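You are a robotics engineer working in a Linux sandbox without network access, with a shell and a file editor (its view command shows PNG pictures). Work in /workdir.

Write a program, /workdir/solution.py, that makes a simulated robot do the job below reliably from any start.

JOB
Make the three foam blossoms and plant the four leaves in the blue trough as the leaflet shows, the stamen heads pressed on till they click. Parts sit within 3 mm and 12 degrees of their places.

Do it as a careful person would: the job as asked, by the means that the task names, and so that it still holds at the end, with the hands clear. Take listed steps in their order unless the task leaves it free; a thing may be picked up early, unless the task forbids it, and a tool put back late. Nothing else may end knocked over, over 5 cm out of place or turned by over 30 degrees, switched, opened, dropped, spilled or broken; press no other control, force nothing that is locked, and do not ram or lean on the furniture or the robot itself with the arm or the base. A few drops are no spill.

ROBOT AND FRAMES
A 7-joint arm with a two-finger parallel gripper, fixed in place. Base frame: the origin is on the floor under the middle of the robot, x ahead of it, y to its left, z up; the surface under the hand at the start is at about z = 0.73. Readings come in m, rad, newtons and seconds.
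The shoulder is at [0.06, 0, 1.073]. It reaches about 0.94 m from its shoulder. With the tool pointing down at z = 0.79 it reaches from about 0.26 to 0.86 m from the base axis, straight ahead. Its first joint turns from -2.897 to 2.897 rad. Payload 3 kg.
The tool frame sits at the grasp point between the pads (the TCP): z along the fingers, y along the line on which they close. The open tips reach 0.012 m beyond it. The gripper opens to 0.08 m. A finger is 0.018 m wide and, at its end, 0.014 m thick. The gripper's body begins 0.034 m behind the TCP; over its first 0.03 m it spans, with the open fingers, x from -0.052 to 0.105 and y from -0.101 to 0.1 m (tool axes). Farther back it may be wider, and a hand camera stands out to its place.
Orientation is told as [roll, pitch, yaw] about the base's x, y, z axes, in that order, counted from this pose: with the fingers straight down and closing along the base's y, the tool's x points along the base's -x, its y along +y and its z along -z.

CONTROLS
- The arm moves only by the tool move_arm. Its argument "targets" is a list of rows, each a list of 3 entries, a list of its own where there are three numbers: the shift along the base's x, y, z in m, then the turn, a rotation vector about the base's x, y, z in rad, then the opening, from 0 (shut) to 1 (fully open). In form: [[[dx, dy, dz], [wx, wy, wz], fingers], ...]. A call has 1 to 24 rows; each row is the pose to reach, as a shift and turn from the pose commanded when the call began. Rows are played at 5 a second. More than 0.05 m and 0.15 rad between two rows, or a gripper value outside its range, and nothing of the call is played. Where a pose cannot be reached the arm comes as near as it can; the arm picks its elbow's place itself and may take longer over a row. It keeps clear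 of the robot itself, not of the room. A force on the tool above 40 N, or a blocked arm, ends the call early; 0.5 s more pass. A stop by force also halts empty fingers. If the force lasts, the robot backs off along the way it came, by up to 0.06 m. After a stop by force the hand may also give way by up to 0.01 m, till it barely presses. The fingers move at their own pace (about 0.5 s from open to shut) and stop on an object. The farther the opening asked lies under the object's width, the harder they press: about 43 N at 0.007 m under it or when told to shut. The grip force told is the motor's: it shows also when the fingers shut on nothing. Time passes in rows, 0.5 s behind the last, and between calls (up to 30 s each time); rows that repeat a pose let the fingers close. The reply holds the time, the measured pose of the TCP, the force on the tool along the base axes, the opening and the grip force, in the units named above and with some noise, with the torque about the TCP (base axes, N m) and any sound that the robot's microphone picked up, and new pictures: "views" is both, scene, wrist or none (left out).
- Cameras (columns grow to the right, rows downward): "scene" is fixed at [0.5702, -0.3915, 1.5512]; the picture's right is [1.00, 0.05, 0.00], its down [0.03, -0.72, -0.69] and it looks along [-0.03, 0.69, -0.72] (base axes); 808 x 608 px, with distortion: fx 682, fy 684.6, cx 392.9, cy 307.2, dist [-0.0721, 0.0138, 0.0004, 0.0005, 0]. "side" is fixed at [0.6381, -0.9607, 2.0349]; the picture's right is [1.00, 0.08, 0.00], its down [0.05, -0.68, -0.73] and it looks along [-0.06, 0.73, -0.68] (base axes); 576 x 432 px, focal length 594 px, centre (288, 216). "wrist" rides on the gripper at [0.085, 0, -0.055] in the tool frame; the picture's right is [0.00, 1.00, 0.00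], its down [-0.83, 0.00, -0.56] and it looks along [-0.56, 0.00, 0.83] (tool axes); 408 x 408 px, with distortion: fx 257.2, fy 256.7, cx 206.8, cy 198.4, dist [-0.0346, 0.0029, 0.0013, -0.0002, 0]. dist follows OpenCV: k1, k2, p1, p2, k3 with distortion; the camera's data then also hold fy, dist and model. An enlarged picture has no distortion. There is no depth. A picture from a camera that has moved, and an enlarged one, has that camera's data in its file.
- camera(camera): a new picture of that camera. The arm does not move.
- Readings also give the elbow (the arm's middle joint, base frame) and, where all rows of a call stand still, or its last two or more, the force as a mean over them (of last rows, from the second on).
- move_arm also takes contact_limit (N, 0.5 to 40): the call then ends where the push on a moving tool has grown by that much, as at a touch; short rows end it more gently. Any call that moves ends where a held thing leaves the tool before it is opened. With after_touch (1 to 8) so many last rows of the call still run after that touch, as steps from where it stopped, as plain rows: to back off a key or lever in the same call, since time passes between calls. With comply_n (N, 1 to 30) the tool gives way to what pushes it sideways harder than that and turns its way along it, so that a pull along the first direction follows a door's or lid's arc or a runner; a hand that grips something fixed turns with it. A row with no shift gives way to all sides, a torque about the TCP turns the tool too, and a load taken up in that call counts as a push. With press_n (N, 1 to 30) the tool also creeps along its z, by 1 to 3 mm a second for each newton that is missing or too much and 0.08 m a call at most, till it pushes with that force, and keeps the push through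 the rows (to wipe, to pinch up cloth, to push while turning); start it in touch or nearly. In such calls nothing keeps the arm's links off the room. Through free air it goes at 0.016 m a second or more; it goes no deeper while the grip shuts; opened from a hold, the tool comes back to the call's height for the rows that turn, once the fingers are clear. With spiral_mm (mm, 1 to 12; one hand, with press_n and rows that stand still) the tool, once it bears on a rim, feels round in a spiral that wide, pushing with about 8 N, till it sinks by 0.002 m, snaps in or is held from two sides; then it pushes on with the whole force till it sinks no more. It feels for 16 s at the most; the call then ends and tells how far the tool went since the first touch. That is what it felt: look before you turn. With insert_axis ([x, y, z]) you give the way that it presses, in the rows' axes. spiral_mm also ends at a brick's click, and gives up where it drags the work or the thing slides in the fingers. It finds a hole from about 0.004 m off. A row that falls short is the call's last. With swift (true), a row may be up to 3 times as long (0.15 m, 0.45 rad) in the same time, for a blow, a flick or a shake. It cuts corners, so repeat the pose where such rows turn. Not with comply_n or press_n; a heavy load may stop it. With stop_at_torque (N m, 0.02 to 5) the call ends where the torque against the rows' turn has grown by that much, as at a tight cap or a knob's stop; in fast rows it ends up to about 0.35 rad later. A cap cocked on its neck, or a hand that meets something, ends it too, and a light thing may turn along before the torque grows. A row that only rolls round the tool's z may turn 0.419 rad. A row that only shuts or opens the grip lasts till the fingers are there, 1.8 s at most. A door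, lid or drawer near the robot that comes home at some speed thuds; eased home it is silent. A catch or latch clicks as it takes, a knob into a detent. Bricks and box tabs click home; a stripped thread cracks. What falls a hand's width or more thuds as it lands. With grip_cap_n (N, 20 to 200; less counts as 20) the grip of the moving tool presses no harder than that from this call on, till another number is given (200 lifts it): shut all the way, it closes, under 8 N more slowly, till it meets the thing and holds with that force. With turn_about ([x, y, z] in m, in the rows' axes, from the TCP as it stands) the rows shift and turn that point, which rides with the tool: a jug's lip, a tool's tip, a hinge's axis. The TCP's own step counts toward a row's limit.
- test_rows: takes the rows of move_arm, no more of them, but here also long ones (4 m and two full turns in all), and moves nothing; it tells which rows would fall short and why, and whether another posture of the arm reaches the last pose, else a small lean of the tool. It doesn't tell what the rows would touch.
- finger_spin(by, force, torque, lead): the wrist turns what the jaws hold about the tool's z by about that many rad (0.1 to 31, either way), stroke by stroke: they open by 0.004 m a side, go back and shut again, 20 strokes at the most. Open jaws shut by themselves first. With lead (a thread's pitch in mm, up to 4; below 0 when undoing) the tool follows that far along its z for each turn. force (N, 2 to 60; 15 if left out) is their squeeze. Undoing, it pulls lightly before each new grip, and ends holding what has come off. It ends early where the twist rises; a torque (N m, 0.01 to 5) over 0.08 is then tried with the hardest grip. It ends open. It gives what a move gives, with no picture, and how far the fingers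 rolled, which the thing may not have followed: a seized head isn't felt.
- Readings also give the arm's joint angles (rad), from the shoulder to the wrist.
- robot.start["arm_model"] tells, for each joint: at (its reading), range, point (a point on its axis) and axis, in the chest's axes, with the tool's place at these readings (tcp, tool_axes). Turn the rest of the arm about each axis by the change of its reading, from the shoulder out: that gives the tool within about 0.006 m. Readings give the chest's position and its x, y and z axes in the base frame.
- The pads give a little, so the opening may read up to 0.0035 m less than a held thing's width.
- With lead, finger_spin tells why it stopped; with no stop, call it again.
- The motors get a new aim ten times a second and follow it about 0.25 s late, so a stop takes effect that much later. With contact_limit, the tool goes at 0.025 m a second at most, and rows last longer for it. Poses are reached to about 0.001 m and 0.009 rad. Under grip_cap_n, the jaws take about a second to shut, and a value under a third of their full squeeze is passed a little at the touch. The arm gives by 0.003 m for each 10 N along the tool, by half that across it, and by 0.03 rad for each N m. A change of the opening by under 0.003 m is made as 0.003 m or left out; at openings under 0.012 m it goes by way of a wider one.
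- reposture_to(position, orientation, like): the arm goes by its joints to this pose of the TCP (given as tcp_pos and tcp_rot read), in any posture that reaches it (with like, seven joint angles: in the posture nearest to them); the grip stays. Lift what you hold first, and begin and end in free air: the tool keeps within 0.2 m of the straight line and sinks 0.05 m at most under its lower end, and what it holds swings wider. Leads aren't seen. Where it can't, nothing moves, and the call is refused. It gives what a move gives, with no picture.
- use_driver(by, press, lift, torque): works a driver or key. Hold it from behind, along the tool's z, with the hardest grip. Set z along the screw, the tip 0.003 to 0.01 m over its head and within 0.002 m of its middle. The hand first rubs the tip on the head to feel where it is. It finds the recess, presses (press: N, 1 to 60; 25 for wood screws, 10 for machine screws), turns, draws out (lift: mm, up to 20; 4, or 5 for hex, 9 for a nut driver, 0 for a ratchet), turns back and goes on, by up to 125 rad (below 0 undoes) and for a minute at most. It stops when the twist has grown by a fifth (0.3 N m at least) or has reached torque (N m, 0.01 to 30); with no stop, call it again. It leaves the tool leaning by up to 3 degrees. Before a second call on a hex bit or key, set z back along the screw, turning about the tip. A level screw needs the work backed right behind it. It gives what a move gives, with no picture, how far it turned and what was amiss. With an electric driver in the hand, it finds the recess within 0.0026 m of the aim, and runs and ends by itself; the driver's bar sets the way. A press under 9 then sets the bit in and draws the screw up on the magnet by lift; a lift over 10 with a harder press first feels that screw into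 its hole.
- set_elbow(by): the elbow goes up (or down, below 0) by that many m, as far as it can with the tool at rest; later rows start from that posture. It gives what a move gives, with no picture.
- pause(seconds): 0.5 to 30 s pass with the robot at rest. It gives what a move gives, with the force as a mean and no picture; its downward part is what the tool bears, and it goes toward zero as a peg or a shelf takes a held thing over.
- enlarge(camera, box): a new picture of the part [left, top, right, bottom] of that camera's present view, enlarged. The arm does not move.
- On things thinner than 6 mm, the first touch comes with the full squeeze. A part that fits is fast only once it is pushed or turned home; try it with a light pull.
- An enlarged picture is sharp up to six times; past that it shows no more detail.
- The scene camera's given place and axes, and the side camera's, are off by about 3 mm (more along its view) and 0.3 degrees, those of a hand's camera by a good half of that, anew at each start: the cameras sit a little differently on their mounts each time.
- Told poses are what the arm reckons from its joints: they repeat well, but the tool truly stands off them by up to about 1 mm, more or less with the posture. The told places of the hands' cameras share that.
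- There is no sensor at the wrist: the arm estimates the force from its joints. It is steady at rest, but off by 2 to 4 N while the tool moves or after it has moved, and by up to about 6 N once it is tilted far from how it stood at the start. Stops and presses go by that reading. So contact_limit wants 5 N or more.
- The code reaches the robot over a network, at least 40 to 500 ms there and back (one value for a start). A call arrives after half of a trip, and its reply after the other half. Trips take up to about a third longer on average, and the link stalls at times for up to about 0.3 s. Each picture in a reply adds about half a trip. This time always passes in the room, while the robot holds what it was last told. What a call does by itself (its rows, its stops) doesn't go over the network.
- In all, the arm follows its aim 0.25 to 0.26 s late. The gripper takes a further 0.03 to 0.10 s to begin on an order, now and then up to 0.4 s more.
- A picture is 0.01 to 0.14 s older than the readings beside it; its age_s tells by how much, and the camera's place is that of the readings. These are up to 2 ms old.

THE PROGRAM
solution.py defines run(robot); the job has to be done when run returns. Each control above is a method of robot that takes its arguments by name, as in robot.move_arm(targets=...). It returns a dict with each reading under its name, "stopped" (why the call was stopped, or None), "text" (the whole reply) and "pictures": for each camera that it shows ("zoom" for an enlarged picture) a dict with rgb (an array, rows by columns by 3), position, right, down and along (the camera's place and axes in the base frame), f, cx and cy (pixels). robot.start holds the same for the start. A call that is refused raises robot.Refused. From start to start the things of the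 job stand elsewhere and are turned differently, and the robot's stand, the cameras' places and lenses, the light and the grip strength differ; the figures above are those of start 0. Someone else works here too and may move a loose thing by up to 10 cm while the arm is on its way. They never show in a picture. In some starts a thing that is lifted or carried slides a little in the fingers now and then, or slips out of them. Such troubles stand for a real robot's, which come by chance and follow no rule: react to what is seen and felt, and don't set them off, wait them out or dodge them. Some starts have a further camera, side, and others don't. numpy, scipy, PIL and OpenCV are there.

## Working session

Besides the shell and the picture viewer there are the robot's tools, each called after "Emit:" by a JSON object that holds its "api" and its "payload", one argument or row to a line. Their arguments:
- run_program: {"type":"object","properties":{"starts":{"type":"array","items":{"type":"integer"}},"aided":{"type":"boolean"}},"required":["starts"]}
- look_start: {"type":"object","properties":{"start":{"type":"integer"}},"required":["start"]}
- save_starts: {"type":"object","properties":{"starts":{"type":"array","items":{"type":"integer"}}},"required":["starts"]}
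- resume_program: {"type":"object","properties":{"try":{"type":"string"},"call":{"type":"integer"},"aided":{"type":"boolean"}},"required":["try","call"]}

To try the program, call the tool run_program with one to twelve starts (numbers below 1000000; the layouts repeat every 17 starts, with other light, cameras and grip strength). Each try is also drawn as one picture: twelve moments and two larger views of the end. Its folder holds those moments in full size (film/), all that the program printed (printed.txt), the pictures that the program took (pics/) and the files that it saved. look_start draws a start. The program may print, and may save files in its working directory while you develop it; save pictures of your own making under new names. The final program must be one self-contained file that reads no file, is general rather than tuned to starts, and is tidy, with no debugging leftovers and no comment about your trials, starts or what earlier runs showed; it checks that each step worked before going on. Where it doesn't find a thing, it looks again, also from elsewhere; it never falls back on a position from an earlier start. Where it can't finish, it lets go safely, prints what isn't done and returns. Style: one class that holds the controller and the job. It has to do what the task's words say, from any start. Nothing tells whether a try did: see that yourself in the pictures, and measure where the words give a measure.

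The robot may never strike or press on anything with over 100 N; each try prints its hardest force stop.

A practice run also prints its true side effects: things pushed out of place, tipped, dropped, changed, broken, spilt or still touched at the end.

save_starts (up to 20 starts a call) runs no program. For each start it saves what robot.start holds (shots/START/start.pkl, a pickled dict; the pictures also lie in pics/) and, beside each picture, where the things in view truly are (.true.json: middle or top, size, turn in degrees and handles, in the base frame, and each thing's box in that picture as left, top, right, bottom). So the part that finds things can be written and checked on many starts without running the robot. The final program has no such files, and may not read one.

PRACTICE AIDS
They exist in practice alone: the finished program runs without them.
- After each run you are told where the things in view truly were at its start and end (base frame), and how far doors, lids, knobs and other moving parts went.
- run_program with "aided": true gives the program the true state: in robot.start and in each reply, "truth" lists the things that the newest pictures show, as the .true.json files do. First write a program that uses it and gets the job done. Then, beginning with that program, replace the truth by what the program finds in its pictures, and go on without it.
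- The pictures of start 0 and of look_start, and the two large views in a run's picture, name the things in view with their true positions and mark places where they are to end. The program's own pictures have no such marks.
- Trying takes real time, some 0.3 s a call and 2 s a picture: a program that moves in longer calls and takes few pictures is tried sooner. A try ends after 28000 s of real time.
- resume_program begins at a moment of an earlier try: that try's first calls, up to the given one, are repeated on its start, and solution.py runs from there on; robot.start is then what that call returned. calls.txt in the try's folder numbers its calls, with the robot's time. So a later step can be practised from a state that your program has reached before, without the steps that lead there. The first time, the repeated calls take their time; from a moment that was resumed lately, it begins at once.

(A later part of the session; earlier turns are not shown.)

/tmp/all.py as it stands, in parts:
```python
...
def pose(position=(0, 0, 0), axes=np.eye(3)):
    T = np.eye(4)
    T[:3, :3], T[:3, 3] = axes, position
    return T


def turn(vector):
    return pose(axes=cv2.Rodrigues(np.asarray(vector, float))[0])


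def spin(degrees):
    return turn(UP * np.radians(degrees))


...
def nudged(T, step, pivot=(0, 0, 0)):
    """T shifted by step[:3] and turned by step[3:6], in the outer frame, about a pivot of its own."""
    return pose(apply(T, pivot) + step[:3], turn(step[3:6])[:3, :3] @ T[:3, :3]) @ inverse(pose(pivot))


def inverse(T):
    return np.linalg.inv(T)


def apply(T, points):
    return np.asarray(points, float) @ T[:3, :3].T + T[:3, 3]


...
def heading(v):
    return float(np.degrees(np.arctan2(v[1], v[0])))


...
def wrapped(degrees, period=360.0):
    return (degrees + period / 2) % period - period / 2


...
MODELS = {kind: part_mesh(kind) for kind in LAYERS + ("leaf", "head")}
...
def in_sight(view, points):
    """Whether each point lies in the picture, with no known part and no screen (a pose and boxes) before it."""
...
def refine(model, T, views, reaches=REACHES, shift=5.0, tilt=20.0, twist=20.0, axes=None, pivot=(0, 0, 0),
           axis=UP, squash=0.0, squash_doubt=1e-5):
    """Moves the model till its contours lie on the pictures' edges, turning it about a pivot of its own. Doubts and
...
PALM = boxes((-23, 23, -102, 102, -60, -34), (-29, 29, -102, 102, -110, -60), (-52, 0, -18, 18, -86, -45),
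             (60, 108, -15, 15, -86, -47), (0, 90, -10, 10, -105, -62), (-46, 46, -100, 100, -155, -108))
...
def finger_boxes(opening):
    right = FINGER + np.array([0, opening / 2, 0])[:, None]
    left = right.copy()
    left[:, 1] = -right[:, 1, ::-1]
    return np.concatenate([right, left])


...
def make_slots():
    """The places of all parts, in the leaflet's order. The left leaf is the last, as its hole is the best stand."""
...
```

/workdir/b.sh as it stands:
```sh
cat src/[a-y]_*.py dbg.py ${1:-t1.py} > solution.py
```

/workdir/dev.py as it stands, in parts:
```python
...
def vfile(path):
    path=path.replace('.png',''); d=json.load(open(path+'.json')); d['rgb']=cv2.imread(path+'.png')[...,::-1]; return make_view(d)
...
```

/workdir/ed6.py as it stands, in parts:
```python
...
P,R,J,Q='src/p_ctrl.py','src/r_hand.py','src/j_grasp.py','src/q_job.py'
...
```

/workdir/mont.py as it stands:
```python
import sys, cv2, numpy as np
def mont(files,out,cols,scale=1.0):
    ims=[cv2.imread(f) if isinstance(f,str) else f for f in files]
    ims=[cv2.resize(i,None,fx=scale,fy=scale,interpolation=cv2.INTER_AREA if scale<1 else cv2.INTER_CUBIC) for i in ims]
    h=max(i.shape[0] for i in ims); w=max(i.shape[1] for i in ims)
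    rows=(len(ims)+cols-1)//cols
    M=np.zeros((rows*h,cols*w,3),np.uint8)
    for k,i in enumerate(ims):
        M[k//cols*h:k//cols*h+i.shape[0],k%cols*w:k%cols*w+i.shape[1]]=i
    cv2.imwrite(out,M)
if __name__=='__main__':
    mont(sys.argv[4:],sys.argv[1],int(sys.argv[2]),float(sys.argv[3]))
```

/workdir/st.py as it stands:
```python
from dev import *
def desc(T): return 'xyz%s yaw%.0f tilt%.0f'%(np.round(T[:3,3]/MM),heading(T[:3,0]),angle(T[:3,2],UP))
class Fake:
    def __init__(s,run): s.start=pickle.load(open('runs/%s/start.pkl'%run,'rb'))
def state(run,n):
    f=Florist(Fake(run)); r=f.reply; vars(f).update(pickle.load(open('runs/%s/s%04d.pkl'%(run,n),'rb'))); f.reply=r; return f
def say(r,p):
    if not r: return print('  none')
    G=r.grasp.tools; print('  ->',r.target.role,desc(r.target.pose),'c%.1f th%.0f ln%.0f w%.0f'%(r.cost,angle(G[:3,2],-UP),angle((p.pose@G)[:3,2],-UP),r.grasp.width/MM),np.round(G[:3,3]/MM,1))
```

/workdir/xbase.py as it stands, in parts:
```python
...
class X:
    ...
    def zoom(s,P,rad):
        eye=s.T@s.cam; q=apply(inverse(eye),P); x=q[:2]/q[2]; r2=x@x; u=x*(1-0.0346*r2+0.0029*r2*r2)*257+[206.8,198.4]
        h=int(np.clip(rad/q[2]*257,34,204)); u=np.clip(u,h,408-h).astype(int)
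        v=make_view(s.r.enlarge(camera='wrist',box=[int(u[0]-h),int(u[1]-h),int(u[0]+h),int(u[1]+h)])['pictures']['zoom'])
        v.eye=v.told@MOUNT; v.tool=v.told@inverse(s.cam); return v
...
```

```bash
cd /workdir && sh b.sh && python -c "import solution" && rm -f log.txt
```

```text
(no output)
```

Emit:
{"api": "run_program", "payload": {
  "starts": [51,52,36,42,46,47,50,28,32,53]
}}

```text
start 51: the program ran to its end; ended at 1827 s after 1458 calls; force stops 0; side effects: none; picture: runs/039_start51/film.png
truly, at the start (base frame, m): calyx middle [0.358, 0.471, 0.742], turned -120.0 degrees; large petal layer middle [0.419, 0.75, 0.742], turned -120.0 degrees; medium petal layer middle [0.287, 0.539, 0.743], turned 120.0 degrees; small petal layer middle [0.478, 0.445, 0.744], turned -141.0 degrees; calyx middle [0.43, 0.472, 0.742], turned 125.0 degrees; large petal layer middle [0.295, 0.694, 0.742], turned 26.0 degrees; medium petal layer middle [0.392, 0.619, 0.743], turned -11.0 degrees; small petal layer middle [0.52, 0.397, 0.744], turned 140.0 degrees; calyx middle [0.583, 0.597, 0.742], turned 15.0 degrees; large petal layer middle [0.332, 0.806, 0.736], turned -136.0 degrees; medium petal layer middle [0.459, 0.667, 0.743], turned -138.0 degrees; small petal layer middle [0.585, 0.33, 0.744], turned 55.0 degrees; leaf pick middle [0.596, 0.127, 0.744], turned -65.0 degrees; leaf pick middle [0.783, 0.033, 0.745], turned 45.0 degrees; leaf pick middle [0.636, 0.106, 0.749], turned -119.0 degrees; leaf pick middle [0.838, 0.341, 0.751], turned 64.0 degrees
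truly, at the end (base frame, m): calyx middle [0.693, 0.39, 0.812], turned 171.0 degrees; large petal layer middle [0.558, 0.525, 0.824], turned 171.0 degrees; medium petal layer middle [0.694, 0.39, 0.832], turned 63.0 degrees; small petal layer middle [0.559, 0.524, 0.84], turned 172.0 degrees; calyx middle [0.627, 0.459, 0.83], turned 98.0 degrees; large petal layer middle [0.628, 0.457, 0.842], turned -44.0 degrees; medium petal layer middle [0.628, 0.457, 0.85], turned -8.0 degrees; small petal layer middle [0.693, 0.391, 0.84], turned 102.0 degrees; calyx middle [0.561, 0.523, 0.812], turned -44.0 degrees; large petal layer middle [0.693, 0.39, 0.824], turned 172.0 degrees; medium petal layer middle [0.559, 0.523, 0.832], turned -150.0 degrees; small petal layer middle [0.627, 0.457, 0.858], turned 24.0 degrees; leaf pick middle [0.476, 0.512, 0.779], turned 172.0 degrees; leaf pick middle [0.682, 0.306, 0.779], turned -83.0 degrees; leaf pick middle [0.536, 0.439, 0.779], turned -150.0 degrees; leaf pick middle [0.613, 0.365, 0.779], turned -111.0 degrees
planted 19

start 52: the program ran to its end; ended at 1606 s after 1179 calls; force stops 0; side effects: none; picture: runs/039_start52/film.png
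truly, at the start (base frame, m): calyx middle [0.326, 0.41, 0.742], turned 12.0 degrees; large petal layer middle [0.19, 0.544, 0.742], turned -45.0 degrees; medium petal layer middle [0.24, 0.477, 0.743], turned -63.0 degrees; small petal layer middle [0.367, 0.335, 0.744], turned 9.0 degrees; calyx middle [0.424, 0.537, 0.742], turned -71.0 degrees; large petal layer middle [0.174, 0.669, 0.736], turned 41.0 degrees; medium petal layer middle [0.321, 0.549, 0.743], turned -11.0 degrees; small petal layer middle [0.432, 0.289, 0.744], turned -2.0 degrees; calyx middle [0.649, 0.378, 0.742], turned -117.0 degrees; large petal layer middle [0.263, 0.754, 0.736], turned 100.0 degrees; medium petal layer middle [0.418, 0.654, 0.743], turned -35.0 degrees; small petal layer middle [0.512, 0.24, 0.744], turned -44.0 degrees; leaf pick middle [0.697, 0.246, 0.744], turned -74.0 degrees; leaf pick middle [0.741, -0.04, 0.745], turned 78.0 degrees; leaf pick middle [0.614, 0.02, 0.748], turned 43.0 degrees; leaf pick middle [0.861, 0.256, 0.751], turned 141.0 degrees
truly, at the end (base frame, m): calyx middle [0.622, 0.318, 0.812], turned -117.0 degrees; large petal layer middle [0.489, 0.452, 0.824], turned -115.0 degrees; medium petal layer middle [0.622, 0.319, 0.832], turned -151.0 degrees; small petal layer middle [0.624, 0.318, 0.84], turned -46.0 degrees; calyx middle [0.555, 0.385, 0.83], turned -117.0 degrees; large petal layer middle [0.624, 0.318, 0.824], turned -44.0 degrees; medium petal layer middle [0.49, 0.454, 0.832], turned -9.0 degrees; small petal layer middle [0.49, 0.454, 0.84], turned 28.0 degrees; calyx middle [0.49, 0.452, 0.812], turned -47.0 degrees; large petal layer middle [0.557, 0.387, 0.842], turned 28.0 degrees; medium petal layer middle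 [0.557, 0.385, 0.85], turned -81.0 degrees; small petal layer middle [0.557, 0.386, 0.858], turned -45.0 degrees; leaf pick middle [0.614, 0.236, 0.779], turned -76.0 degrees; leaf pick middle [0.406, 0.442, 0.779], turned 171.0 degrees; leaf pick middle [0.539, 0.295, 0.779], turned -119.0 degrees; leaf pick middle [0.465, 0.369, 0.779], turned -151.0 degrees
planted 19

start 36: the program ran to its end; ended at 2021 s after 1561 calls; force stops 0; side effects: none; picture: runs/039_start36/film.png
truly, at the start (base frame, m): calyx middle [0.141, 0.491, 0.742], turned -98.0 degrees; large petal layer middle [-0.016, 0.648, 0.742], turned -25.0 degrees; medium petal layer middle [0.02, 0.553, 0.743], turned 109.0 degrees; small petal layer middle [0.191, 0.459, 0.744], turned -27.0 degrees; calyx middle [0.425, 0.583, 0.742], turned 131.0 degrees; large petal layer middle [0.039, 0.77, 0.738], turned -48.0 degrees; medium petal layer middle [0.222, 0.721, 0.743], turned 74.0 degrees; small petal layer middle [0.255, 0.395, 0.744], turned -2.0 degrees; calyx middle [0.361, 0.595, 0.742], turned 29.0 degrees; large petal layer middle [0.102, 0.836, 0.737], turned -132.0 degrees; medium petal layer middle [0.249, 0.803, 0.737], turned 50.0 degrees; small petal layer middle [0.317, 0.36, 0.744], turned 47.0 degrees; leaf pick middle [0.514, 0.292, 0.751], turned 64.0 degrees; leaf pick middle [0.712, 0.247, 0.746], turned -9.0 degrees; leaf pick middle [0.654, 0.338, 0.751], turned 5.0 degrees; leaf pick middle [0.622, 0.41, 0.749], turned -132.0 degrees
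truly, at the end (base frame, m): calyx middle [0.445, 0.424, 0.812], turned -116.0 degrees; large petal layer middle [0.313, 0.559, 0.824], turned -42.0 degrees; medium petal layer middle [0.446, 0.427, 0.832], turned 65.0 degrees; small petal layer middle [0.312, 0.559, 0.84], turned -46.0 degrees; calyx middle [0.379, 0.493, 0.83], turned 90.0 degrees; large petal layer middle [0.379, 0.491, 0.842], turned -114.0 degrees; medium petal layer middle [0.312, 0.561, 0.832], turned 63.0 degrees; small petal layer middle [0.447, 0.424, 0.84], turned -45.0 degrees; calyx middle [0.313, 0.56, 0.812], turned 26.0 degrees; large petal layer middle [0.446, 0.424, 0.824], turned -118.0 degrees; medium petal layer middle [0.38, 0.493, 0.85], turned -10.0 degrees; small petal layer middle [0.38, 0.494, 0.858], turned 26.0 degrees; leaf pick middle [0.229, 0.548, 0.779], turned 172.0 degrees; leaf pick middle [0.288, 0.474, 0.779], turned -150.0 degrees; leaf pick middle [0.434, 0.342, 0.779], turned -83.0 degrees; leaf pick middle [0.362, 0.401, 0.779], turned -119.0 degrees
planted 19

start 42: the program ran to its end; ended at 3123 s after 2200 calls; force stops 0; side effects: none; picture: runs/039_start42/film.png
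truly, at the start (base frame, m): calyx middle [0.413, 0.521, 0.742], turned -43.0 degrees; large petal layer middle [0.139, 0.629, 0.736], turned 160.0 degrees; medium petal layer middle [0.227, 0.391, 0.738], turned 37.0 degrees; small petal layer middle [0.338, 0.378, 0.744], turned -28.0 degrees; calyx middle [0.372, 0.477, 0.742], turned -160.0 degrees; large petal layer middle [0.213, 0.571, 0.742], turned 77.0 degrees; medium petal layer middle [0.321, 0.549, 0.743], turned -11.0 degrees; small petal layer middle [0.437, 0.323, 0.744], turned 0.0 degrees; calyx middle [0.479, 0.579, 0.742], turned -9.0 degrees; large petal layer middle [0.311, 0.741, 0.741], turned -27.0 degrees; medium petal layer middle [0.388, 0.616, 0.743], turned 14.0 degrees; small petal layer middle [0.51, 0.225, 0.744], turned 151.0 degrees; leaf pick middle [0.764, -0.045, 0.745], turned 20.0 degrees; leaf pick middle [0.796, 0.264, 0.735], turned -118.0 degrees; leaf pick middle [0.647, 0.036, 0.751], turned -31.0 degrees; leaf pick middle [0.851, 0.195, 0.751], turned 15.0 degrees
truly, at the end (base frame, m): large petal layer middle [0.66, 0.312, 0.824], turned 98.0 degrees; medium petal layer middle [0.531, 0.448, 0.832], turned -8.0 degrees; small petal layer middle [0.661, 0.31, 0.84], turned -46.0 degrees; calyx middle [0.593, 0.38, 0.83], turned 178.0 degrees; large petal layer middle [0.531, 0.449, 0.824], turned 29.0 degrees; medium petal layer middle [0.661, 0.309, 0.832], turned -82.0 degrees; small petal layer middle [0.531, 0.449, 0.84], turned 32.0 degrees; calyx middle [0.66, 0.309, 0.812], turned -118.0 degrees; large petal layer middle [0.596, 0.379, 0.842], turned -43.0 degrees; medium petal layer middle [0.597, 0.38, 0.85], turned -5.0 degrees; small petal layer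 middle [0.594, 0.38, 0.858], turned 175.0 degrees; leaf pick middle [0.46, 0.457, 0.779], turned 117.0 degrees; leaf pick middle [0.57, 0.328, 0.779], turned 137.0 degrees; leaf pick middle [0.669, 0.253, 0.779], turned -2.0 degrees; leaf pick middle [0.545, 0.372, 0.781], turned -26.0 degrees; stamen head middle [0.595, 0.379, 0.87], turned -164.0 degrees
GAVE UP no large petal layer was found
planted 15

start 46: the program ran to its end; ended at 1468 s after 1211 calls; force stops 0; side effects: none; picture: runs/039_start46/film.png
truly, at the start (base frame, m): calyx middle [0.135, 0.528, 0.742], turned -45.0 degrees; large petal layer middle [0.009, 0.779, 0.736], turned -48.0 degrees; medium petal layer middle [0.036, 0.566, 0.743], turned 22.0 degrees; small petal layer middle [0.181, 0.567, 0.744], turned 112.0 degrees; calyx middle [0.391, 0.613, 0.742], turned -54.0 degrees; large petal layer middle [0.081, 0.718, 0.742], turned -20.0 degrees; medium petal layer middle [0.085, 0.471, 0.739], turned 90.0 degrees; small petal layer middle [0.238, 0.451, 0.744], turned 32.0 degrees; calyx middle [0.429, 0.573, 0.742], turned -148.0 degrees; large petal layer middle [-0.016, 0.66, 0.742], turned 3.0 degrees; medium petal layer middle [0.117, 0.613, 0.743], turned -137.0 degrees; small petal layer middle [0.335, 0.34, 0.744], turned 178.0 degrees; leaf pick middle [0.655, 0.333, 0.751], turned 123.0 degrees; leaf pick middle [0.414, 0.244, 0.743], turned 159.0 degrees; leaf pick middle [0.545, 0.381, 0.746], turned -91.0 degrees; leaf pick middle [0.634, 0.155, 0.745], turned -120.0 degrees
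truly, at the end (base frame, m): calyx middle [0.446, 0.424, 0.812], turned -117.0 degrees; large petal layer middle [0.38, 0.491, 0.842], turned -44.0 degrees; medium petal layer middle [0.447, 0.425, 0.832], turned -7.0 degrees; small petal layer middle [0.312, 0.561, 0.84], turned 101.0 degrees; calyx middle [0.311, 0.558, 0.812], turned -115.0 degrees; large petal layer middle [0.447, 0.425, 0.824], turned -44.0 degrees; medium petal layer middle [0.38, 0.493, 0.85], turned -7.0 degrees; small petal layer middle [0.38, 0.493, 0.858], turned 30.0 degrees; calyx middle [0.379, 0.491, 0.83], turned -115.0 degrees; large petal layer middle [0.313, 0.559, 0.824], turned -45.0 degrees; medium petal layer middle [0.311, 0.559, 0.832], turned -151.0 degrees; small petal layer middle [0.445, 0.426, 0.84], turned 174.0 degrees; leaf pick middle [0.288, 0.474, 0.779], turned -150.0 degrees; leaf pick middle [0.362, 0.402, 0.779], turned -120.0 degrees; leaf pick middle [0.435, 0.342, 0.779], turned -82.0 degrees; leaf pick middle [0.229, 0.548, 0.779], turned 170.0 degrees
planted 19

start 47: the program ran to its end; ended at 2893 s after 1856 calls; force stops 0; side effects: none; picture: runs/039_start47/film.png
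truly, at the start (base frame, m): calyx middle [0.37, 0.434, 0.742], turned 55.0 degrees; large petal layer middle [0.351, 0.529, 0.742], turned -62.0 degrees; medium petal layer middle [0.388, 0.303, 0.738], turned -149.0 degrees; small petal layer middle [0.434, 0.372, 0.744], turned 3.0 degrees; calyx middle [0.542, 0.595, 0.742], turned -113.0 degrees; large petal layer middle [0.319, 0.64, 0.742], turned 105.0 degrees; medium petal layer middle [0.242, 0.447, 0.738], turned -142.0 degrees; small petal layer middle [0.514, 0.313, 0.744], turned 13.0 degrees; calyx middle [0.672, 0.436, 0.742], turned 73.0 degrees; large petal layer middle [0.351, 0.764, 0.736], turned 161.0 degrees; medium petal layer middle [0.464, 0.694, 0.743], turned 139.0 degrees; small petal layer middle [0.574, 0.232, 0.744], turned -88.0 degrees; leaf pick middle [0.875, 0.203, 0.751], turned -169.0 degrees; leaf pick middle [0.703, 0.181, 0.743], turned -18.0 degrees; leaf pick middle [0.633, 0.025, 0.745], turned -67.0 degrees; leaf pick middle [0.732, 0.055, 0.751], turned 159.0 degrees
truly, at the end (base frame, m): calyx middle [0.698, 0.325, 0.812], turned 25.0 degrees; large petal layer middle [0.696, 0.322, 0.824], turned -120.0 degrees; medium petal layer middle [0.568, 0.464, 0.832], turned -154.0 degrees; small petal layer middle [0.697, 0.323, 0.84], turned -47.0 degrees; calyx middle [0.632, 0.393, 0.83], turned -118.0 degrees; large petal layer middle [0.569, 0.465, 0.824], turned 97.0 degrees; medium petal layer middle [0.632, 0.395, 0.85], turned 132.0 degrees; small petal layer middle [0.57, 0.465, 0.84], turned 30.0 degrees; calyx middle [0.569, 0.465, 0.812], turned 97.0 degrees; large petal layer middle [0.632, 0.396, 0.842], turned 99.0 degrees; medium petal layer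 middle [0.697, 0.325, 0.832], turned 62.0 degrees; small petal layer middle [0.632, 0.393, 0.858], turned -126.0 degrees; leaf pick middle [0.486, 0.46, 0.779], turned 162.0 degrees; leaf pick middle [0.611, 0.304, 0.779], turned -122.0 degrees; leaf pick middle [0.541, 0.381, 0.779], turned -153.0 degrees; leaf pick middle [0.681, 0.241, 0.779], turned -83.0 degrees
GAVE UP no stamen head was found
planted 16

start 50: the program ran to its end; ended at 1432 s after 1135 calls; force stops 0; side effects: none; picture: runs/039_start50/film.png
truly, at the start (base frame, m): calyx middle [0.349, 0.468, 0.742], turned 81.0 degrees; large petal layer middle [0.2, 0.485, 0.742], turned 137.0 degrees; medium petal layer middle [0.326, 0.686, 0.743], turned -30.0 degrees; small petal layer middle [0.334, 0.355, 0.744], turned -161.0 degrees; calyx middle [0.401, 0.53, 0.742], turned 2.0 degrees; large petal layer middle [0.137, 0.53, 0.742], turned 140.0 degrees; medium petal layer middle [0.138, 0.417, 0.739], turned 89.0 degrees; small petal layer middle [0.416, 0.261, 0.744], turned 88.0 degrees; calyx middle [0.636, 0.335, 0.742], turned 102.0 degrees; large petal layer middle [0.171, 0.652, 0.736], turned 23.0 degrees; medium petal layer middle [0.405, 0.644, 0.738], turned -154.0 degrees; small petal layer middle [0.482, 0.217, 0.744], turned -94.0 degrees; leaf pick middle [0.544, 0.092, 0.743], turned 152.0 degrees; leaf pick middle [0.644, -0.044, 0.745], turned 163.0 degrees; leaf pick middle [0.676, 0.224, 0.743], turned 144.0 degrees; leaf pick middle [0.789, 0.198, 0.751], turned -11.0 degrees
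truly, at the end (base frame, m): calyx middle [0.453, 0.42, 0.812], turned 100.0 degrees; large petal layer middle [0.453, 0.42, 0.824], turned 101.0 degrees; medium petal layer middle [0.521, 0.35, 0.85], turned -80.0 degrees; small petal layer middle [0.452, 0.418, 0.84], turned 170.0 degrees; calyx middle [0.589, 0.282, 0.812], turned -45.0 degrees; large petal layer middle [0.52, 0.352, 0.842], turned 101.0 degrees; medium petal layer middle [0.589, 0.284, 0.832], turned -7.0 degrees; small petal layer middle [0.52, 0.352, 0.858], turned 99.0 degrees; calyx middle [0.52, 0.352, 0.83], turned 100.0 degrees; large petal layer middle [0.589, 0.282, 0.824], turned -45.0 degrees; medium petal layer middle [0.452, 0.417, 0.832], turned -153.0 degrees; small petal layer middle [0.587, 0.282, 0.84], turned -119.0 degrees; leaf pick middle [0.503, 0.26, 0.779], turned -120.0 degrees; leaf pick middle [0.371, 0.41, 0.779], turned 163.0 degrees; leaf pick middle [0.578, 0.201, 0.779], turned -77.0 degrees; leaf pick middle [0.43, 0.332, 0.779], turned -149.0 degrees
planted 19

start 28: the program ran to its end; ended at 2037 s after 1619 calls; force stops 1, the hardest at 40 N; side effects: none; picture: runs/039_start28/film.png
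truly, at the start (base frame, m): calyx middle [0.284, 0.415, 0.742], turned -112.0 degrees; large petal layer middle [0.147, 0.574, 0.742], turned -67.0 degrees; medium petal layer middle [0.23, 0.454, 0.743], turned 56.0 degrees; small petal layer middle [0.352, 0.335, 0.744], turned -24.0 degrees; calyx middle [0.496, 0.552, 0.742], turned -82.0 degrees; large petal layer middle [0.257, 0.612, 0.742], turned -20.0 degrees; medium petal layer middle [0.34, 0.551, 0.743], turned 139.0 degrees; small petal layer middle [0.432, 0.289, 0.744], turned -2.0 degrees; calyx middle [0.561, 0.495, 0.742], turned 39.0 degrees; large petal layer middle [0.279, 0.73, 0.737], turned 133.0 degrees; medium petal layer middle [0.382, 0.686, 0.743], turned -63.0 degrees; small petal layer middle [0.495, 0.226, 0.744], turned 23.0 degrees; leaf pick middle [0.659, 0.054, 0.751], turned 71.0 degrees; leaf pick middle [0.663, -0.061, 0.745], turned -99.0 degrees; leaf pick middle [0.904, 0.24, 0.751], turned 92.0 degrees; leaf pick middle [0.828, 0.316, 0.745], turned 180.0 degrees
truly, at the end (base frame, m): calyx middle [0.623, 0.318, 0.812], turned -87.0 degrees; large petal layer middle [0.623, 0.318, 0.824], turned -116.0 degrees; medium petal layer middle [0.557, 0.387, 0.85], turned -8.0 degrees; small petal layer middle [0.49, 0.453, 0.84], turned -44.0 degrees; calyx middle [0.555, 0.385, 0.83], turned -116.0 degrees; large petal layer middle [0.49, 0.453, 0.824], turned -45.0 degrees; medium petal layer middle [0.488, 0.454, 0.832], turned 136.0 degrees; small petal layer middle [0.624, 0.318, 0.84], turned -43.0 degrees; large petal layer middle [0.555, 0.388, 0.842], turned 96.0 degrees; medium petal layer middle [0.624, 0.318, 0.832], turned -80.0 degrees; small petal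 layer middle [0.557, 0.387, 0.858], turned 28.0 degrees; leaf pick middle [0.613, 0.236, 0.779], turned -77.0 degrees; leaf pick middle [0.465, 0.368, 0.779], turned -150.0 degrees; leaf pick middle [0.405, 0.441, 0.779], turned 174.0 degrees; leaf pick middle [0.538, 0.296, 0.779], turned -120.0 degrees; stamen head middle [0.556, 0.386, 0.87], turned 174.0 degrees
planted 19

start 32: the program ran to its end; ended at 4246 s after 2801 calls; force stops 0; side effects: none; picture: runs/039_start32/film.png
truly, at the start (base frame, m): calyx middle [0.018, 0.606, 0.742], turned 171.0 degrees; large petal layer middle [-0.185, 0.478, 0.742], turned -163.0 degrees; medium petal layer middle [-0.162, 0.387, 0.738], turned 57.0 degrees; small petal layer middle [0.101, 0.488, 0.744], turned 59.0 degrees; calyx middle [0.008, 0.552, 0.742], turned 25.0 degrees; large petal layer middle [-0.209, 0.605, 0.739], turned -167.0 degrees; medium petal layer middle [0.047, 0.383, 0.737], turned -39.0 degrees; small petal layer middle [0.192, 0.489, 0.744], turned 47.0 degrees; calyx middle [0.126, 0.688, 0.742], turned -11.0 degrees; large petal layer middle [-0.189, 0.693, 0.742], turned 70.0 degrees; medium petal layer middle [-0.084, 0.714, 0.743], turned -106.0 degrees; small petal layer middle [0.27, 0.505, 0.744], turned 6.0 degrees; leaf pick middle [0.577, 0.434, 0.751], turned 71.0 degrees; leaf pick middle [0.502, 0.401, 0.746], turned 29.0 degrees; leaf pick middle [0.417, 0.658, 0.745], turned 40.0 degrees; leaf pick middle [0.574, 0.655, 0.751], turned 20.0 degrees
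truly, at the end (base frame, m): calyx middle [0.209, 0.614, 0.83], turned 140.0 degrees; large petal layer middle [0.209, 0.613, 0.842], turned 137.0 degrees; medium petal layer middle [0.307, 0.609, 0.832], turned -40.0 degrees; small petal layer middle [0.116, 0.617, 0.84], turned 71.0 degrees; calyx middle [0.307, 0.61, 0.812], turned -2.0 degrees; large petal layer middle [0.305, 0.61, 0.824], turned 140.0 degrees; medium petal layer middle [0.21, 0.612, 0.85], turned -117.0 degrees; small petal layer middle [0.307, 0.61, 0.84], turned -4.0 degrees; calyx middle [0.116, 0.618, 0.812], turned 68.0 degrees; large petal layer middle [0.116, 0.618, 0.824], turned 71.0 degrees; medium petal layer middle [0.116, 0.615, 0.832], turned -109.0 degrees; small petal layer middle [0.211, 0.614, 0.858], turned 47.0 degrees; leaf pick middle [0.063, 0.552, 0.779], turned -146.0 degrees; leaf pick middle [0.244, 0.536, 0.779], turned -113.0 degrees; leaf pick middle [-0.103, 0.544, 0.746], turned 175.0 degrees; leaf pick middle [0.157, 0.538, 0.779], turned -107.0 degrees
GAVE UP call cap
planted 18

start 53: the program ran to its end; ended at 1557 s after 1270 calls; force stops 0; side effects: none; picture: runs/039_start53/film.png
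truly, at the start (base frame, m): calyx middle [0.141, 0.491, 0.742], turned -98.0 degrees; large petal layer middle [-0.016, 0.648, 0.742], turned -25.0 degrees; medium petal layer middle [0.02, 0.553, 0.743], turned 109.0 degrees; small petal layer middle [0.191, 0.459, 0.744], turned -27.0 degrees; calyx middle [0.425, 0.583, 0.742], turned 131.0 degrees; large petal layer middle [0.039, 0.77, 0.738], turned -48.0 degrees; medium petal layer middle [0.222, 0.721, 0.743], turned 74.0 degrees; small petal layer middle [0.255, 0.395, 0.744], turned -2.0 degrees; calyx middle [0.361, 0.595, 0.742], turned 29.0 degrees; large petal layer middle [0.102, 0.836, 0.737], turned -132.0 degrees; medium petal layer middle [0.249, 0.803, 0.737], turned 50.0 degrees; small petal layer middle [0.317, 0.36, 0.744], turned 47.0 degrees; leaf pick middle [0.514, 0.292, 0.751], turned 64.0 degrees; leaf pick middle [0.712, 0.247, 0.746], turned -9.0 degrees; leaf pick middle [0.654, 0.338, 0.751], turned 5.0 degrees; leaf pick middle [0.622, 0.41, 0.749], turned -132.0 degrees
truly, at the end (base frame, m): calyx middle [0.445, 0.424, 0.812], turned -115.0 degrees; large petal layer middle [0.312, 0.558, 0.824], turned -43.0 degrees; medium petal layer middle [0.446, 0.426, 0.832], turned 65.0 degrees; small petal layer middle [0.312, 0.559, 0.84], turned -45.0 degrees; calyx middle [0.378, 0.494, 0.83], turned 99.0 degrees; large petal layer middle [0.38, 0.491, 0.842], turned -44.0 degrees; medium petal layer middle [0.311, 0.56, 0.832], turned 64.0 degrees; small petal layer middle [0.447, 0.425, 0.84], turned -44.0 degrees; calyx middle [0.313, 0.56, 0.812], turned 28.0 degrees; large petal layer middle [0.445, 0.426, 0.824], turned 104.0 degrees; medium petal layer middle [0.379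, 0.492, 0.85], turned -11.0 degrees; small petal layer middle [0.38, 0.493, 0.858], turned 26.0 degrees; leaf pick middle [0.228, 0.548, 0.779], turned 169.0 degrees; leaf pick middle [0.287, 0.475, 0.779], turned -151.0 degrees; leaf pick middle [0.434, 0.342, 0.779], turned -82.0 degrees; leaf pick middle [0.361, 0.401, 0.779], turned -120.0 degrees
planted 19
```

```bash
cd /workdir && sh ev.sh 039_start51 039_start52 039_start36 039_start42 039_start46 039_start47 039_start50 039_start28 039_start32 039_start53
```

```text
039_start51 V le4#101:Rr,Rr,Ss,Hh= le3#254:Ssms,Hh= le2#351:Ss,Hh= le1#430:Ss,Hh=.... + + +... la1#672:Hhmhmh= + +... + + me3#884:Hhmhmh=... + sm2#983:H[is not in the fi],Hh= sm3#1035:H[is not in the fi],Rh=... he1#1107:Rr,Hr,Hh=2.1/1/0!P + he3#1340:Rr,Hh=2.1/1/0!P..0.8/5/9.. END 19 #1458 t
039_start52 V + le3#138:Ss,Hh= le2#218:Rr,Ss,Hh= le1#350:Ssms,Hh=.1.0/4/4... + + ca3#527:H[is not where it ],Hh=... + + +... + + +... sm1#829:H[is not in the fi],Hh= + +... he1#954:Hr,Hh=!P he2#1043:Hh=2.3/1/0!P +.0.6/5/4... END 19 #1179 t
039_start36 V le4#93:Rr,Ssmsmsmsmsms,Hh= le3#288:Ss,Ss,Hh= le2#407:Ss,Hs,Hh= le1#522:Ssms,Hh=.... + ca2#671:R[is not in the fi]V, +..0.2/1/9. + + la3#930:H[is not in the fi],Hh=... me1#1020:Hh=2.1/1/0 + +... + + +... he1#1255:Hr,Hr,Hr,Hh=2.7/1/0!P + he3#1481:Hh=2.4/2/0!P.... END 19 #1561 t
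039_start42 V le4#97:Rr,Ss,Hh= le3#214:Ss,Hh= le2#299:Ss,Ss,Hh= le1#419:Ss,Hh=.... + + ca3#595:Hh*T(bad 0.8 a0.4/29)(bad 0.8 a0.4/29),Hh=..0.9/0/9. la1#736:Hhmh= + la3#819:Hhmhmh=... me1#893:H[is not in the fi]V,Hh= me2#988:H[is not in the fi],Hh= +... + + +... + + he3#1322:Hh=!P(rev bad 0.9 a4.4/1)(rev bad 0.1 a5.8/15)(rev bad 0.7 a4.5/39)(rev bad 0.9 a4.8/31) le4#1430:R[is not in the fi],R[is not in the fi]V,R[is not in the fi],R[is not in the fi],R[is not in the fi],R[is not in the fi]V,R[is not in the fi],R[is not in the fi],R[is not in the fi],R[is not in the fi]V,R[the fingers met ],R[the fingers met ] Noe#1965:VV GAVE UP no lar END 15 #2200 t
039_start46 V + + le2#178:Sr,Ss,Ss,Hh= le1#333:Sr,Ssmsms,Hh=.... + + +... + + +... + + +... + + +... + + +.... END 19 #1211 t
039_start47 V le4#97:Ss,Ss,Rr,Ss,Hh= + le2#365:Ss,Ss,H[is not in the fi]V,Rr,STs,Ss,Ssmsms,Ss,Hh= le1#849:....0.8/3/6 ca1#882:Rh= + +... + + +... + + +... + sm2#1319:Hhmh=0.2/0/7 +..0.3/0/7. he1#1412:Hh(bad 1.6 a0.3/0),Hh(bad 4.1 a0.2/0),Hhmh(bad 4.8 a0.3/0),VV GAVE UP no sta END 16 #1856 t
039_start50 V + + le2#184:Ss,Ss,Hh= le1#301:Ss,Hh=0.9/5/7....0.9/5/7 ca1#406:H[is not where it ],Hh= + +... + + +... + + +... + + sm3#882:Hhmh=... + + he3#1052:Hh=2.2/0/0!P....0.7/5/7 END 19 #1135 t
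039_start28 V le4#97:Ss,Hh= le3#173:Rr,Ss,Hh= le2#296:Ss,Hh= le1#381:Rr,R[the arm was stop]?,Rr,Ss,Hh=.... ca1#603:H[is not where it ],Hh= + +... + la2#784:H[is not in the fi],Hhmh(bad 5.4 a3.5/0),Hh= la3#918:H[is not in the fi],Hh(bad 3.6 a5.3/1),R[is not where it ],Rhmhmh=... + + +... sm1#1203:[no way to take],Hh=2.1/1/1 sm2#1242:[no way to take],Rh= sm3#1273:[no way to take],Hhmhmh=... + + he3#1508:H[is not where it ],Hh=!P....0.8/6/4 END 19 #1619 t
039_start32 V + le3#144:Ss,Hh= le2#226:Sr,Ss,Ss,Hh= le1#381:Ss,Hh=.... ca1#486:H[is not where it ],Hh= + +... + + +... + me2#816:Hh=0.6/0/4 +..0.5/0/4. + sm2#952:Rh= sm3#985:Hh[is not in the fi]V,VHh=... + he2#1233:Rr,Hh=2.4/1/0!P he3#1326:Rr,Hh=!P.1.0/5/4(rev bad 0.6 a4.1/11).. le3#1444:R[is not in the fi]V,R[can't be made ou],STsm?sms,R[is not in the fi],Rr,Rr,Rr,Rr Noe#1918:[no way to take],[no free way],[no free way],[no free way] le3#2149:ST[can't be made ou],Sr,S?[can't be made ou]??,Rr Noe#2370:[no way to take] le3#2397:Rr,SsmTsmsmsmsmsmsm[keeps missing it],Rr,Sr,R[is not in the fi],Rr,R[is not in the fi] GAVE UP call c END 18 #2802 t
039_start53 V le4#91:Rr,Ss,Hh= le3#214:Ss,Hh= le2#295:Ss,Hh= le1#374:Ss,Hh=.... + ca2#505:Rh= +... + la2#640:H[is not in the fi],Hh= la3#706:Hh=0.6/0/5...0.6/0/5 + + me3#840:Hhmh=... sm1#910:Hh=2.2/1/0 + sm3#972:Hhmh=... he1#1033:Hr,Hh=2.3/1/0!P he2#1129:Hh=2.7/2/0!P +.... END 19 #1270 t
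```

```bash
cd /workdir && export OMP_NUM_THREADS=1 OPENBLAS_NUM_THREADS=1; ls runs/039_start42/pics | head -5; ls runs/039_start42/pics | wc -l; cat > tw.py <<'E'
from st import *
# timeline of leaf twists: tw.py RUN first last
def last_state(run,n):
    ns=[int(p[-8:-4]) for p in sorted(glob.glob('runs/%s/s[0-9]*.pkl'%run))]; return state(run,max([k for k in ns if k<=n] or ns[:1]))
def zview(run,path,f):
    v=vfile(path); v.tool=inverse(f.world)@nudged(v.told,-f.bias)@inverse(f.camera); v.eye=v.tool@f.camera@f.mount
    v.screens=[(v.tool,np.concatenate([finger_boxes(.03),PALM[:1]])),(f.trough,TROUGH[None])]; return v
if __name__=='__main__':
    run,a,b=sys.argv[1],int(sys.argv[2]),int(sys.argv[3]); slots=[s for s in make_slots() if s.kind=='leaf'][::-1]
    for p in sorted(glob.glob('runs/%s/pics/*zoom.png'%run),key=lambda p:int(p.split('/')[-1].split('_')[0])):
        n=int(p.split('/')[-1].split('_')[0])
        if not a<=n<=b: continue
        f=last_state(run,n); v=zview(run,p,f); out=[]
        if v.focal[0]>900: continue
        for s in slots:
            T=f.trough@s.pose@turn([0,.09,0]); P=apply(T,MODELS['leaf'].hull)
            if in_sight(v,P[P[:,2]>.012]).mean()<.7: out.append('      '); continue
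            r=max((refine(MODELS['leaf'],T@spin(y),[v],shift=1,tilt=2,twist=8) for y in (0,-15,15,-35,35)),key=lambda r:r.fit)
            out.append('%4.0f%s '%(wrapped(heading(r.pose[:3,0])-heading(T[:3,0])),' ' if r.fit>.7 else '?') if r.fit>.5 else '   ?  ')
        if ''.join(out).strip(' ?'): print(n,'|'.join(out))
E
time python tw.py 039_start42 500 1430
```

```text
000_scene.json
000_scene.png
000_side.json
000_side.png
000_wrist.json
922
500       |  -1  |   1  |  -2  
552    2  |      |      |      
553    2  |  -1  |      |      
558       |      |      |  -2  
559       |      |      |  -2  
565       |      |   0  |      
566       |  -2  |   0  |  -2  
571       |  -2  |      |      
572    3  |  -1  |      |      
577    3  |      |      |      
578    3  |  -2  |      |      
602    3  |  -1  |      |      
611    3  |  -1  |      |      
634    2  |  -2  |   0  |      
645    3  |  -2  |   0  |      
698       |      | -16  |   ?  
701  -32  | -41  | -16  |      
704  -33  | -41  | -16  |  34? 
710       |      | -16  |   ?  
717       |      | -16  |   ?  
760       |      | -16  |   ?  
772       |      | -16  |   ?  
778  -31  | -41  |      |      
784       | -41  | -16  |      
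790       |      | -16  |   ?  
811  -32  | -41  |      |      
826  -32  | -41  |      |      
834  -32  | -41  |      |      
863  -32  | -41  |      |      
875  -32  | -41  | -16  |      
897       | -41? | -15  |   ?  
911       |      | -16  | -16? 
923       |      | -16  |   ?  
934       |      | -16  |   ?  
940  -33  | -41  |      |      
944       | -41  | -16  |      
950       |      | -16  |   ?  
986       | -41  |      |      
1037  -32  | -41  |      |      
1047  -32  | -41  |      |      
1095       | -41  | -16  |      
1106       | -40  | -16  |      
1134       |      | -16  |      
1143       |      | -16  |  -3? 
1149  -32  | -40  |      |      
1155       | -41  | -16  |      
1159       |      | -16  | -17? 
1177       |      | -16  |      
1178  -32  |      | -16  |      
1187  -32  | -40  | -15  |      
1206       |      | -16  |   ?  
1207       | -40  | -16  |  31? 
1218       | -40  | -17  |  32? 
1239       |      | -16  |  32? 
1250       |      | -16  |   ?  
1256  -31  | -40  | -16  |   ?  
1263       | -40  | -16  | -39? 
1267       |      | -16  | -14? 
1315  -32  | -40  |      |      
1373  -32  | -41  |      |      
1418  -32  | -40  |      |      
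1428       | -40  |      |      
1429       | -40  | -16  |   ?  
real	0m19.765s
user	0m19.886s
sys	0m0.324s
```

```bash
cd /workdir && cat seg.sh; sh seg.sh 039_start42 595 42 | cut -c1-230
```

```text
# seg.sh RUN fromcall nlines
awk -v n=$2 '{ if (!on && $1=="==" && match($0,/#[0-9]+/) && substr($0,RSTART+1,RLENGTH-1)+0>=n) on=1; if (on) print }' runs/$1/log.txt | grep -v '^ look\|^  hover\|^  recovered' | sed -e 's/ cpu[0-9]* real[0-9]*//; s/  */ /g; s/\[ /[/g; s/stopped in row//; s/; the commanded.*//; s/the force on the tool changed by as much as was asked/touch/; s/ t[0-9]* tcp\[[^]]*\]//; s/ sq-*0.00//' | head -${3:-40} | cut -c1-170
== calyx of blossom 3 #595 ln9 w44.0 g0.1 F[-0.7 -0.3 0.4]
 plan 0.4s xyz[-192.2 103.1 -39.8] yaw35.9 tilt1.0 -> home xyz[95. 22. 31.5] yaw72.0 tilt0.0 c0.4 G [0.3 1. 15.2] th0 ln1 w33
 stop 618  3: the held thing left the tool
 held moved0.3 [-0. -0.1 15.7] xyz[-192. 103.1 5.1] yaw35.2 tilt0.2 fit0.80 n35 sq0.05 d081 #622 ln1 w28.8 g3.2 F[-0.7 0.1 -0.7]
 held moved0.7 [-0.1 -0.3 15.7] xyz[95. 22.3 79.5] yaw70.5 tilt1.7 fit0.84 n35 sq0.05 d082 #628 ln1 w28.8 g3.3 F[1. 0.3 -0.5]
 slack [-0.2 -0. -0.1] fit0.98
 held moved1.1 [0.2 0. 15.6] xyz[94.6 21.8 66.6] yaw73.5 tilt2.6 fit0.86 n35 sq0.06 d083 #635 ln3 w28.5 g3.2 F[-0.3 0.4 0.4]
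 lower True #636 ln3 w31.0 g7.6 F[0.4 -0.7 -0.3]
 NO SLACK [0.2 0.3 -0.2] fit0.22 n1 d084
 SOUND 641 ['heard: thud']
 NO SLACK [0.1 0.1 -0. ] fit0.07 n1 d085
 TROUGH xyz[28.4 15.3 0. ] yaw-1.3 tilt0.0
 slack [-0.1 -0.1 -0. ] fit0.85
 slack [-0.2 0. -0.1] fit0.92
 !! sits badly d0.8 a0.4/29.2 xyz[123.2 35.2 29.6] yaw27.9 tilt0.4 fit0.96 n6 d086
 !! sits badly d0.8 a0.4/29.2 xyz[123.2 35.2 29.6] yaw27.9 tilt0.4 fit0.96 n6 d087
== calyx of blossom 3 #665 ln28 w44.0 g0.0 F[-0. -0.4 0.7]
 plan 0.5s xyz[123. 35.1 30. ] yaw27.9 tilt0.5 -> home xyz[123.9 35.2 31.5] yaw-1.3 tilt0.0 c0.3 G [-0.8 -0.6 15.2] th0 ln1 w33
 stop 682  2: the held thing left the tool
 held moved1.1 [-1.5 0.1 14.9] xyz[122.3 34.9 74.9] yaw26.0 tilt2.7 fit0.73 n35 sq0.01 d090 #686 ln1 w30.1 g1.0 F[0.6 -1.4 -0.4]
 held moved2.4 [-1.4 -1. 14.9] xyz[124. 34.2 78.9] yaw-6.8 tilt3.5 fit0.76 n35 sq0.01 d091 #691 ln2 w30.1 g1.6 F[-0.4 0.2 -1.2]
 held moved2.3 [-1.5 0.2 14.8] xyz[123.1 36. 78.7] yaw2.6 tilt2.9 fit0.72 n35 sq0.01 d092 #696 ln1 w30.1 g1.4 F[-0.3 -0.7 0.8]
 held moved2.2 [-1.4 -1. 14.9] xyz[124.1 33.8 78.6] yaw-4.8 tilt2.6 fit0.72 n35 sq0.01 d093 #701 ln1 w30.1 g1.7 F[-0.4 -0.5 0.2]
 held moved1.9 [-1.4 0.2 14.9] xyz[123.5 36. 78.8] yaw1.8 tilt1.6 fit0.68 n35 sq0.01 d094 #706 ln2 w30.1 g1.9 F[-0.1 0.1 -0.2]
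 slack [-0.2 0. -0.3] fit0.93
 held moved1.8 [-1.2 -0.9 15. ] xyz[124. 34.4 65.4] yaw-4.6 tilt1.4 fit0.73 n35 sq0.01 d095 #713 ln1 w30.1 g1.4 F[-0.6 0.8 -0.6]
 lower True #714 ln1 w30.1 g1.6 F[0.1 0.5 -0.3]
 slack [-0.1 -0.1 -0.3] fit0.93
 SITS d0.5 a0.1/0.7 xyz[124.2 34.9 29.7] yaw-1.9 tilt0.1 fit0.90 n6 d096
 review calyx of blossom 1 #718
 slack [-0.4 0.3 0. ] fit0.89
 SITS d1.1 a0.1/1.9 xyz[-67.1 39.7 29.8] yaw0.7 tilt0.1 fit0.94 n6 d097
 review calyx of blossom 2 #724
 slack [-0.2 -0. -0.1] fit0.91
 SITS d0.9 a0.1/9.0 xyz[28.1 37.2 47.7] yaw7.7 tilt0.1 fit0.95 n6 d098
 review calyx of blossom 3 #730
 slack [-0.1 0.2 -0.1] fit0.90
 SITS d0.4 a0.8/0.3 xyz[124.2 35.2 29.8] yaw-1.5 tilt0.8 fit0.94 n6 d099
== large petal layer of blossom 1 #736 ln17 w44.0 g0.1 F[-0.1 -1.5 -0.5]
 plan 0.4s xyz[-372. -90.9 -40. ] yaw50.4 tilt0.0 -> home xyz[-66.1 39.4 44.9] yaw-1.3 tilt0.0 c0.3 G [0. 0. 16.] th0 ln0 w56
 held moved3.2 [-2.2 1.3 17.8] xyz[-374.2 -91.3 3.4] yaw49.5 tilt1.2 fit0.78 n1 sq0.11 d100 #751 ln0 w47.7 g2.7 F[0.4 -0.8 -1.3]
 held moved0.1 [-2.2 1.3 17.9] xyz[-66.4 39.4 79.1] yaw-1.2 tilt0.2 fit0.83 n1 sq0.11 d101 #756 ln1 w47.7 g2.6 F[-0.1 0.1 0.5]
```

```bash
cd /workdir && R=runs/039_start42; ls $R/pics | grep -E '^6[34][0-9]_zoom.png'; python mont.py v/a.png 4 0.9 $R/d081.jpg $R/d082.jpg $R/d083.jpg $R/pics/629_zoom.png $R/pics/639_zoom.png $R/pics/640_zoom.png $R/d085.jpg $R/d086.jpg
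```

```text
633_zoom.png
634_zoom.png
640_zoom.png
644_zoom.png
645_zoom.png[ WARN:0@0.011] global loadsave.cpp:275 findDecoder imread_('runs/039_start42/pics/629_zoom.png'): can't open/read file: check file path/integrity
[ WARN:0@0.011] global loadsave.cpp:275 findDecoder imread_('runs/039_start42/pics/639_zoom.png'): can't open/read file: check file path/integrity
Traceback (most recent call last):
  File "/workdir/mont.py", line 12, in <module>
    mont(sys.argv[4:],sys.argv[1],int(sys.argv[2]),float(sys.argv[3]))
    ~~~~^^^^^^^^^^^^^^^^^^^^^^^^^^^^^^^^^^^^^^^^^^^^^^^^^^^^^^^^^^^^^^
  File "/workdir/mont.py", line 4, in mont
    ims=[cv2.resize(i,None,fx=scale,fy=scale,interpolation=cv2.INTER_AREA if scale<1 else cv2.INTER_CUBIC) for i in ims]
         ~~~~~~~~~~^^^^^^^^^^^^^^^^^^^^^^^^^^^^^^^^^^^^^^^^^^^^^^^^^^^^^^^^^^^^^^^^^^^^^^^^^^^^^^^^^^^^^^^
cv2.error: OpenCV(4.12.0) /io/opencv/modules/imgproc/src/resize.cpp:4208: error: (-215:Assertion failed) !ssize.empty() in function 'resize'
```

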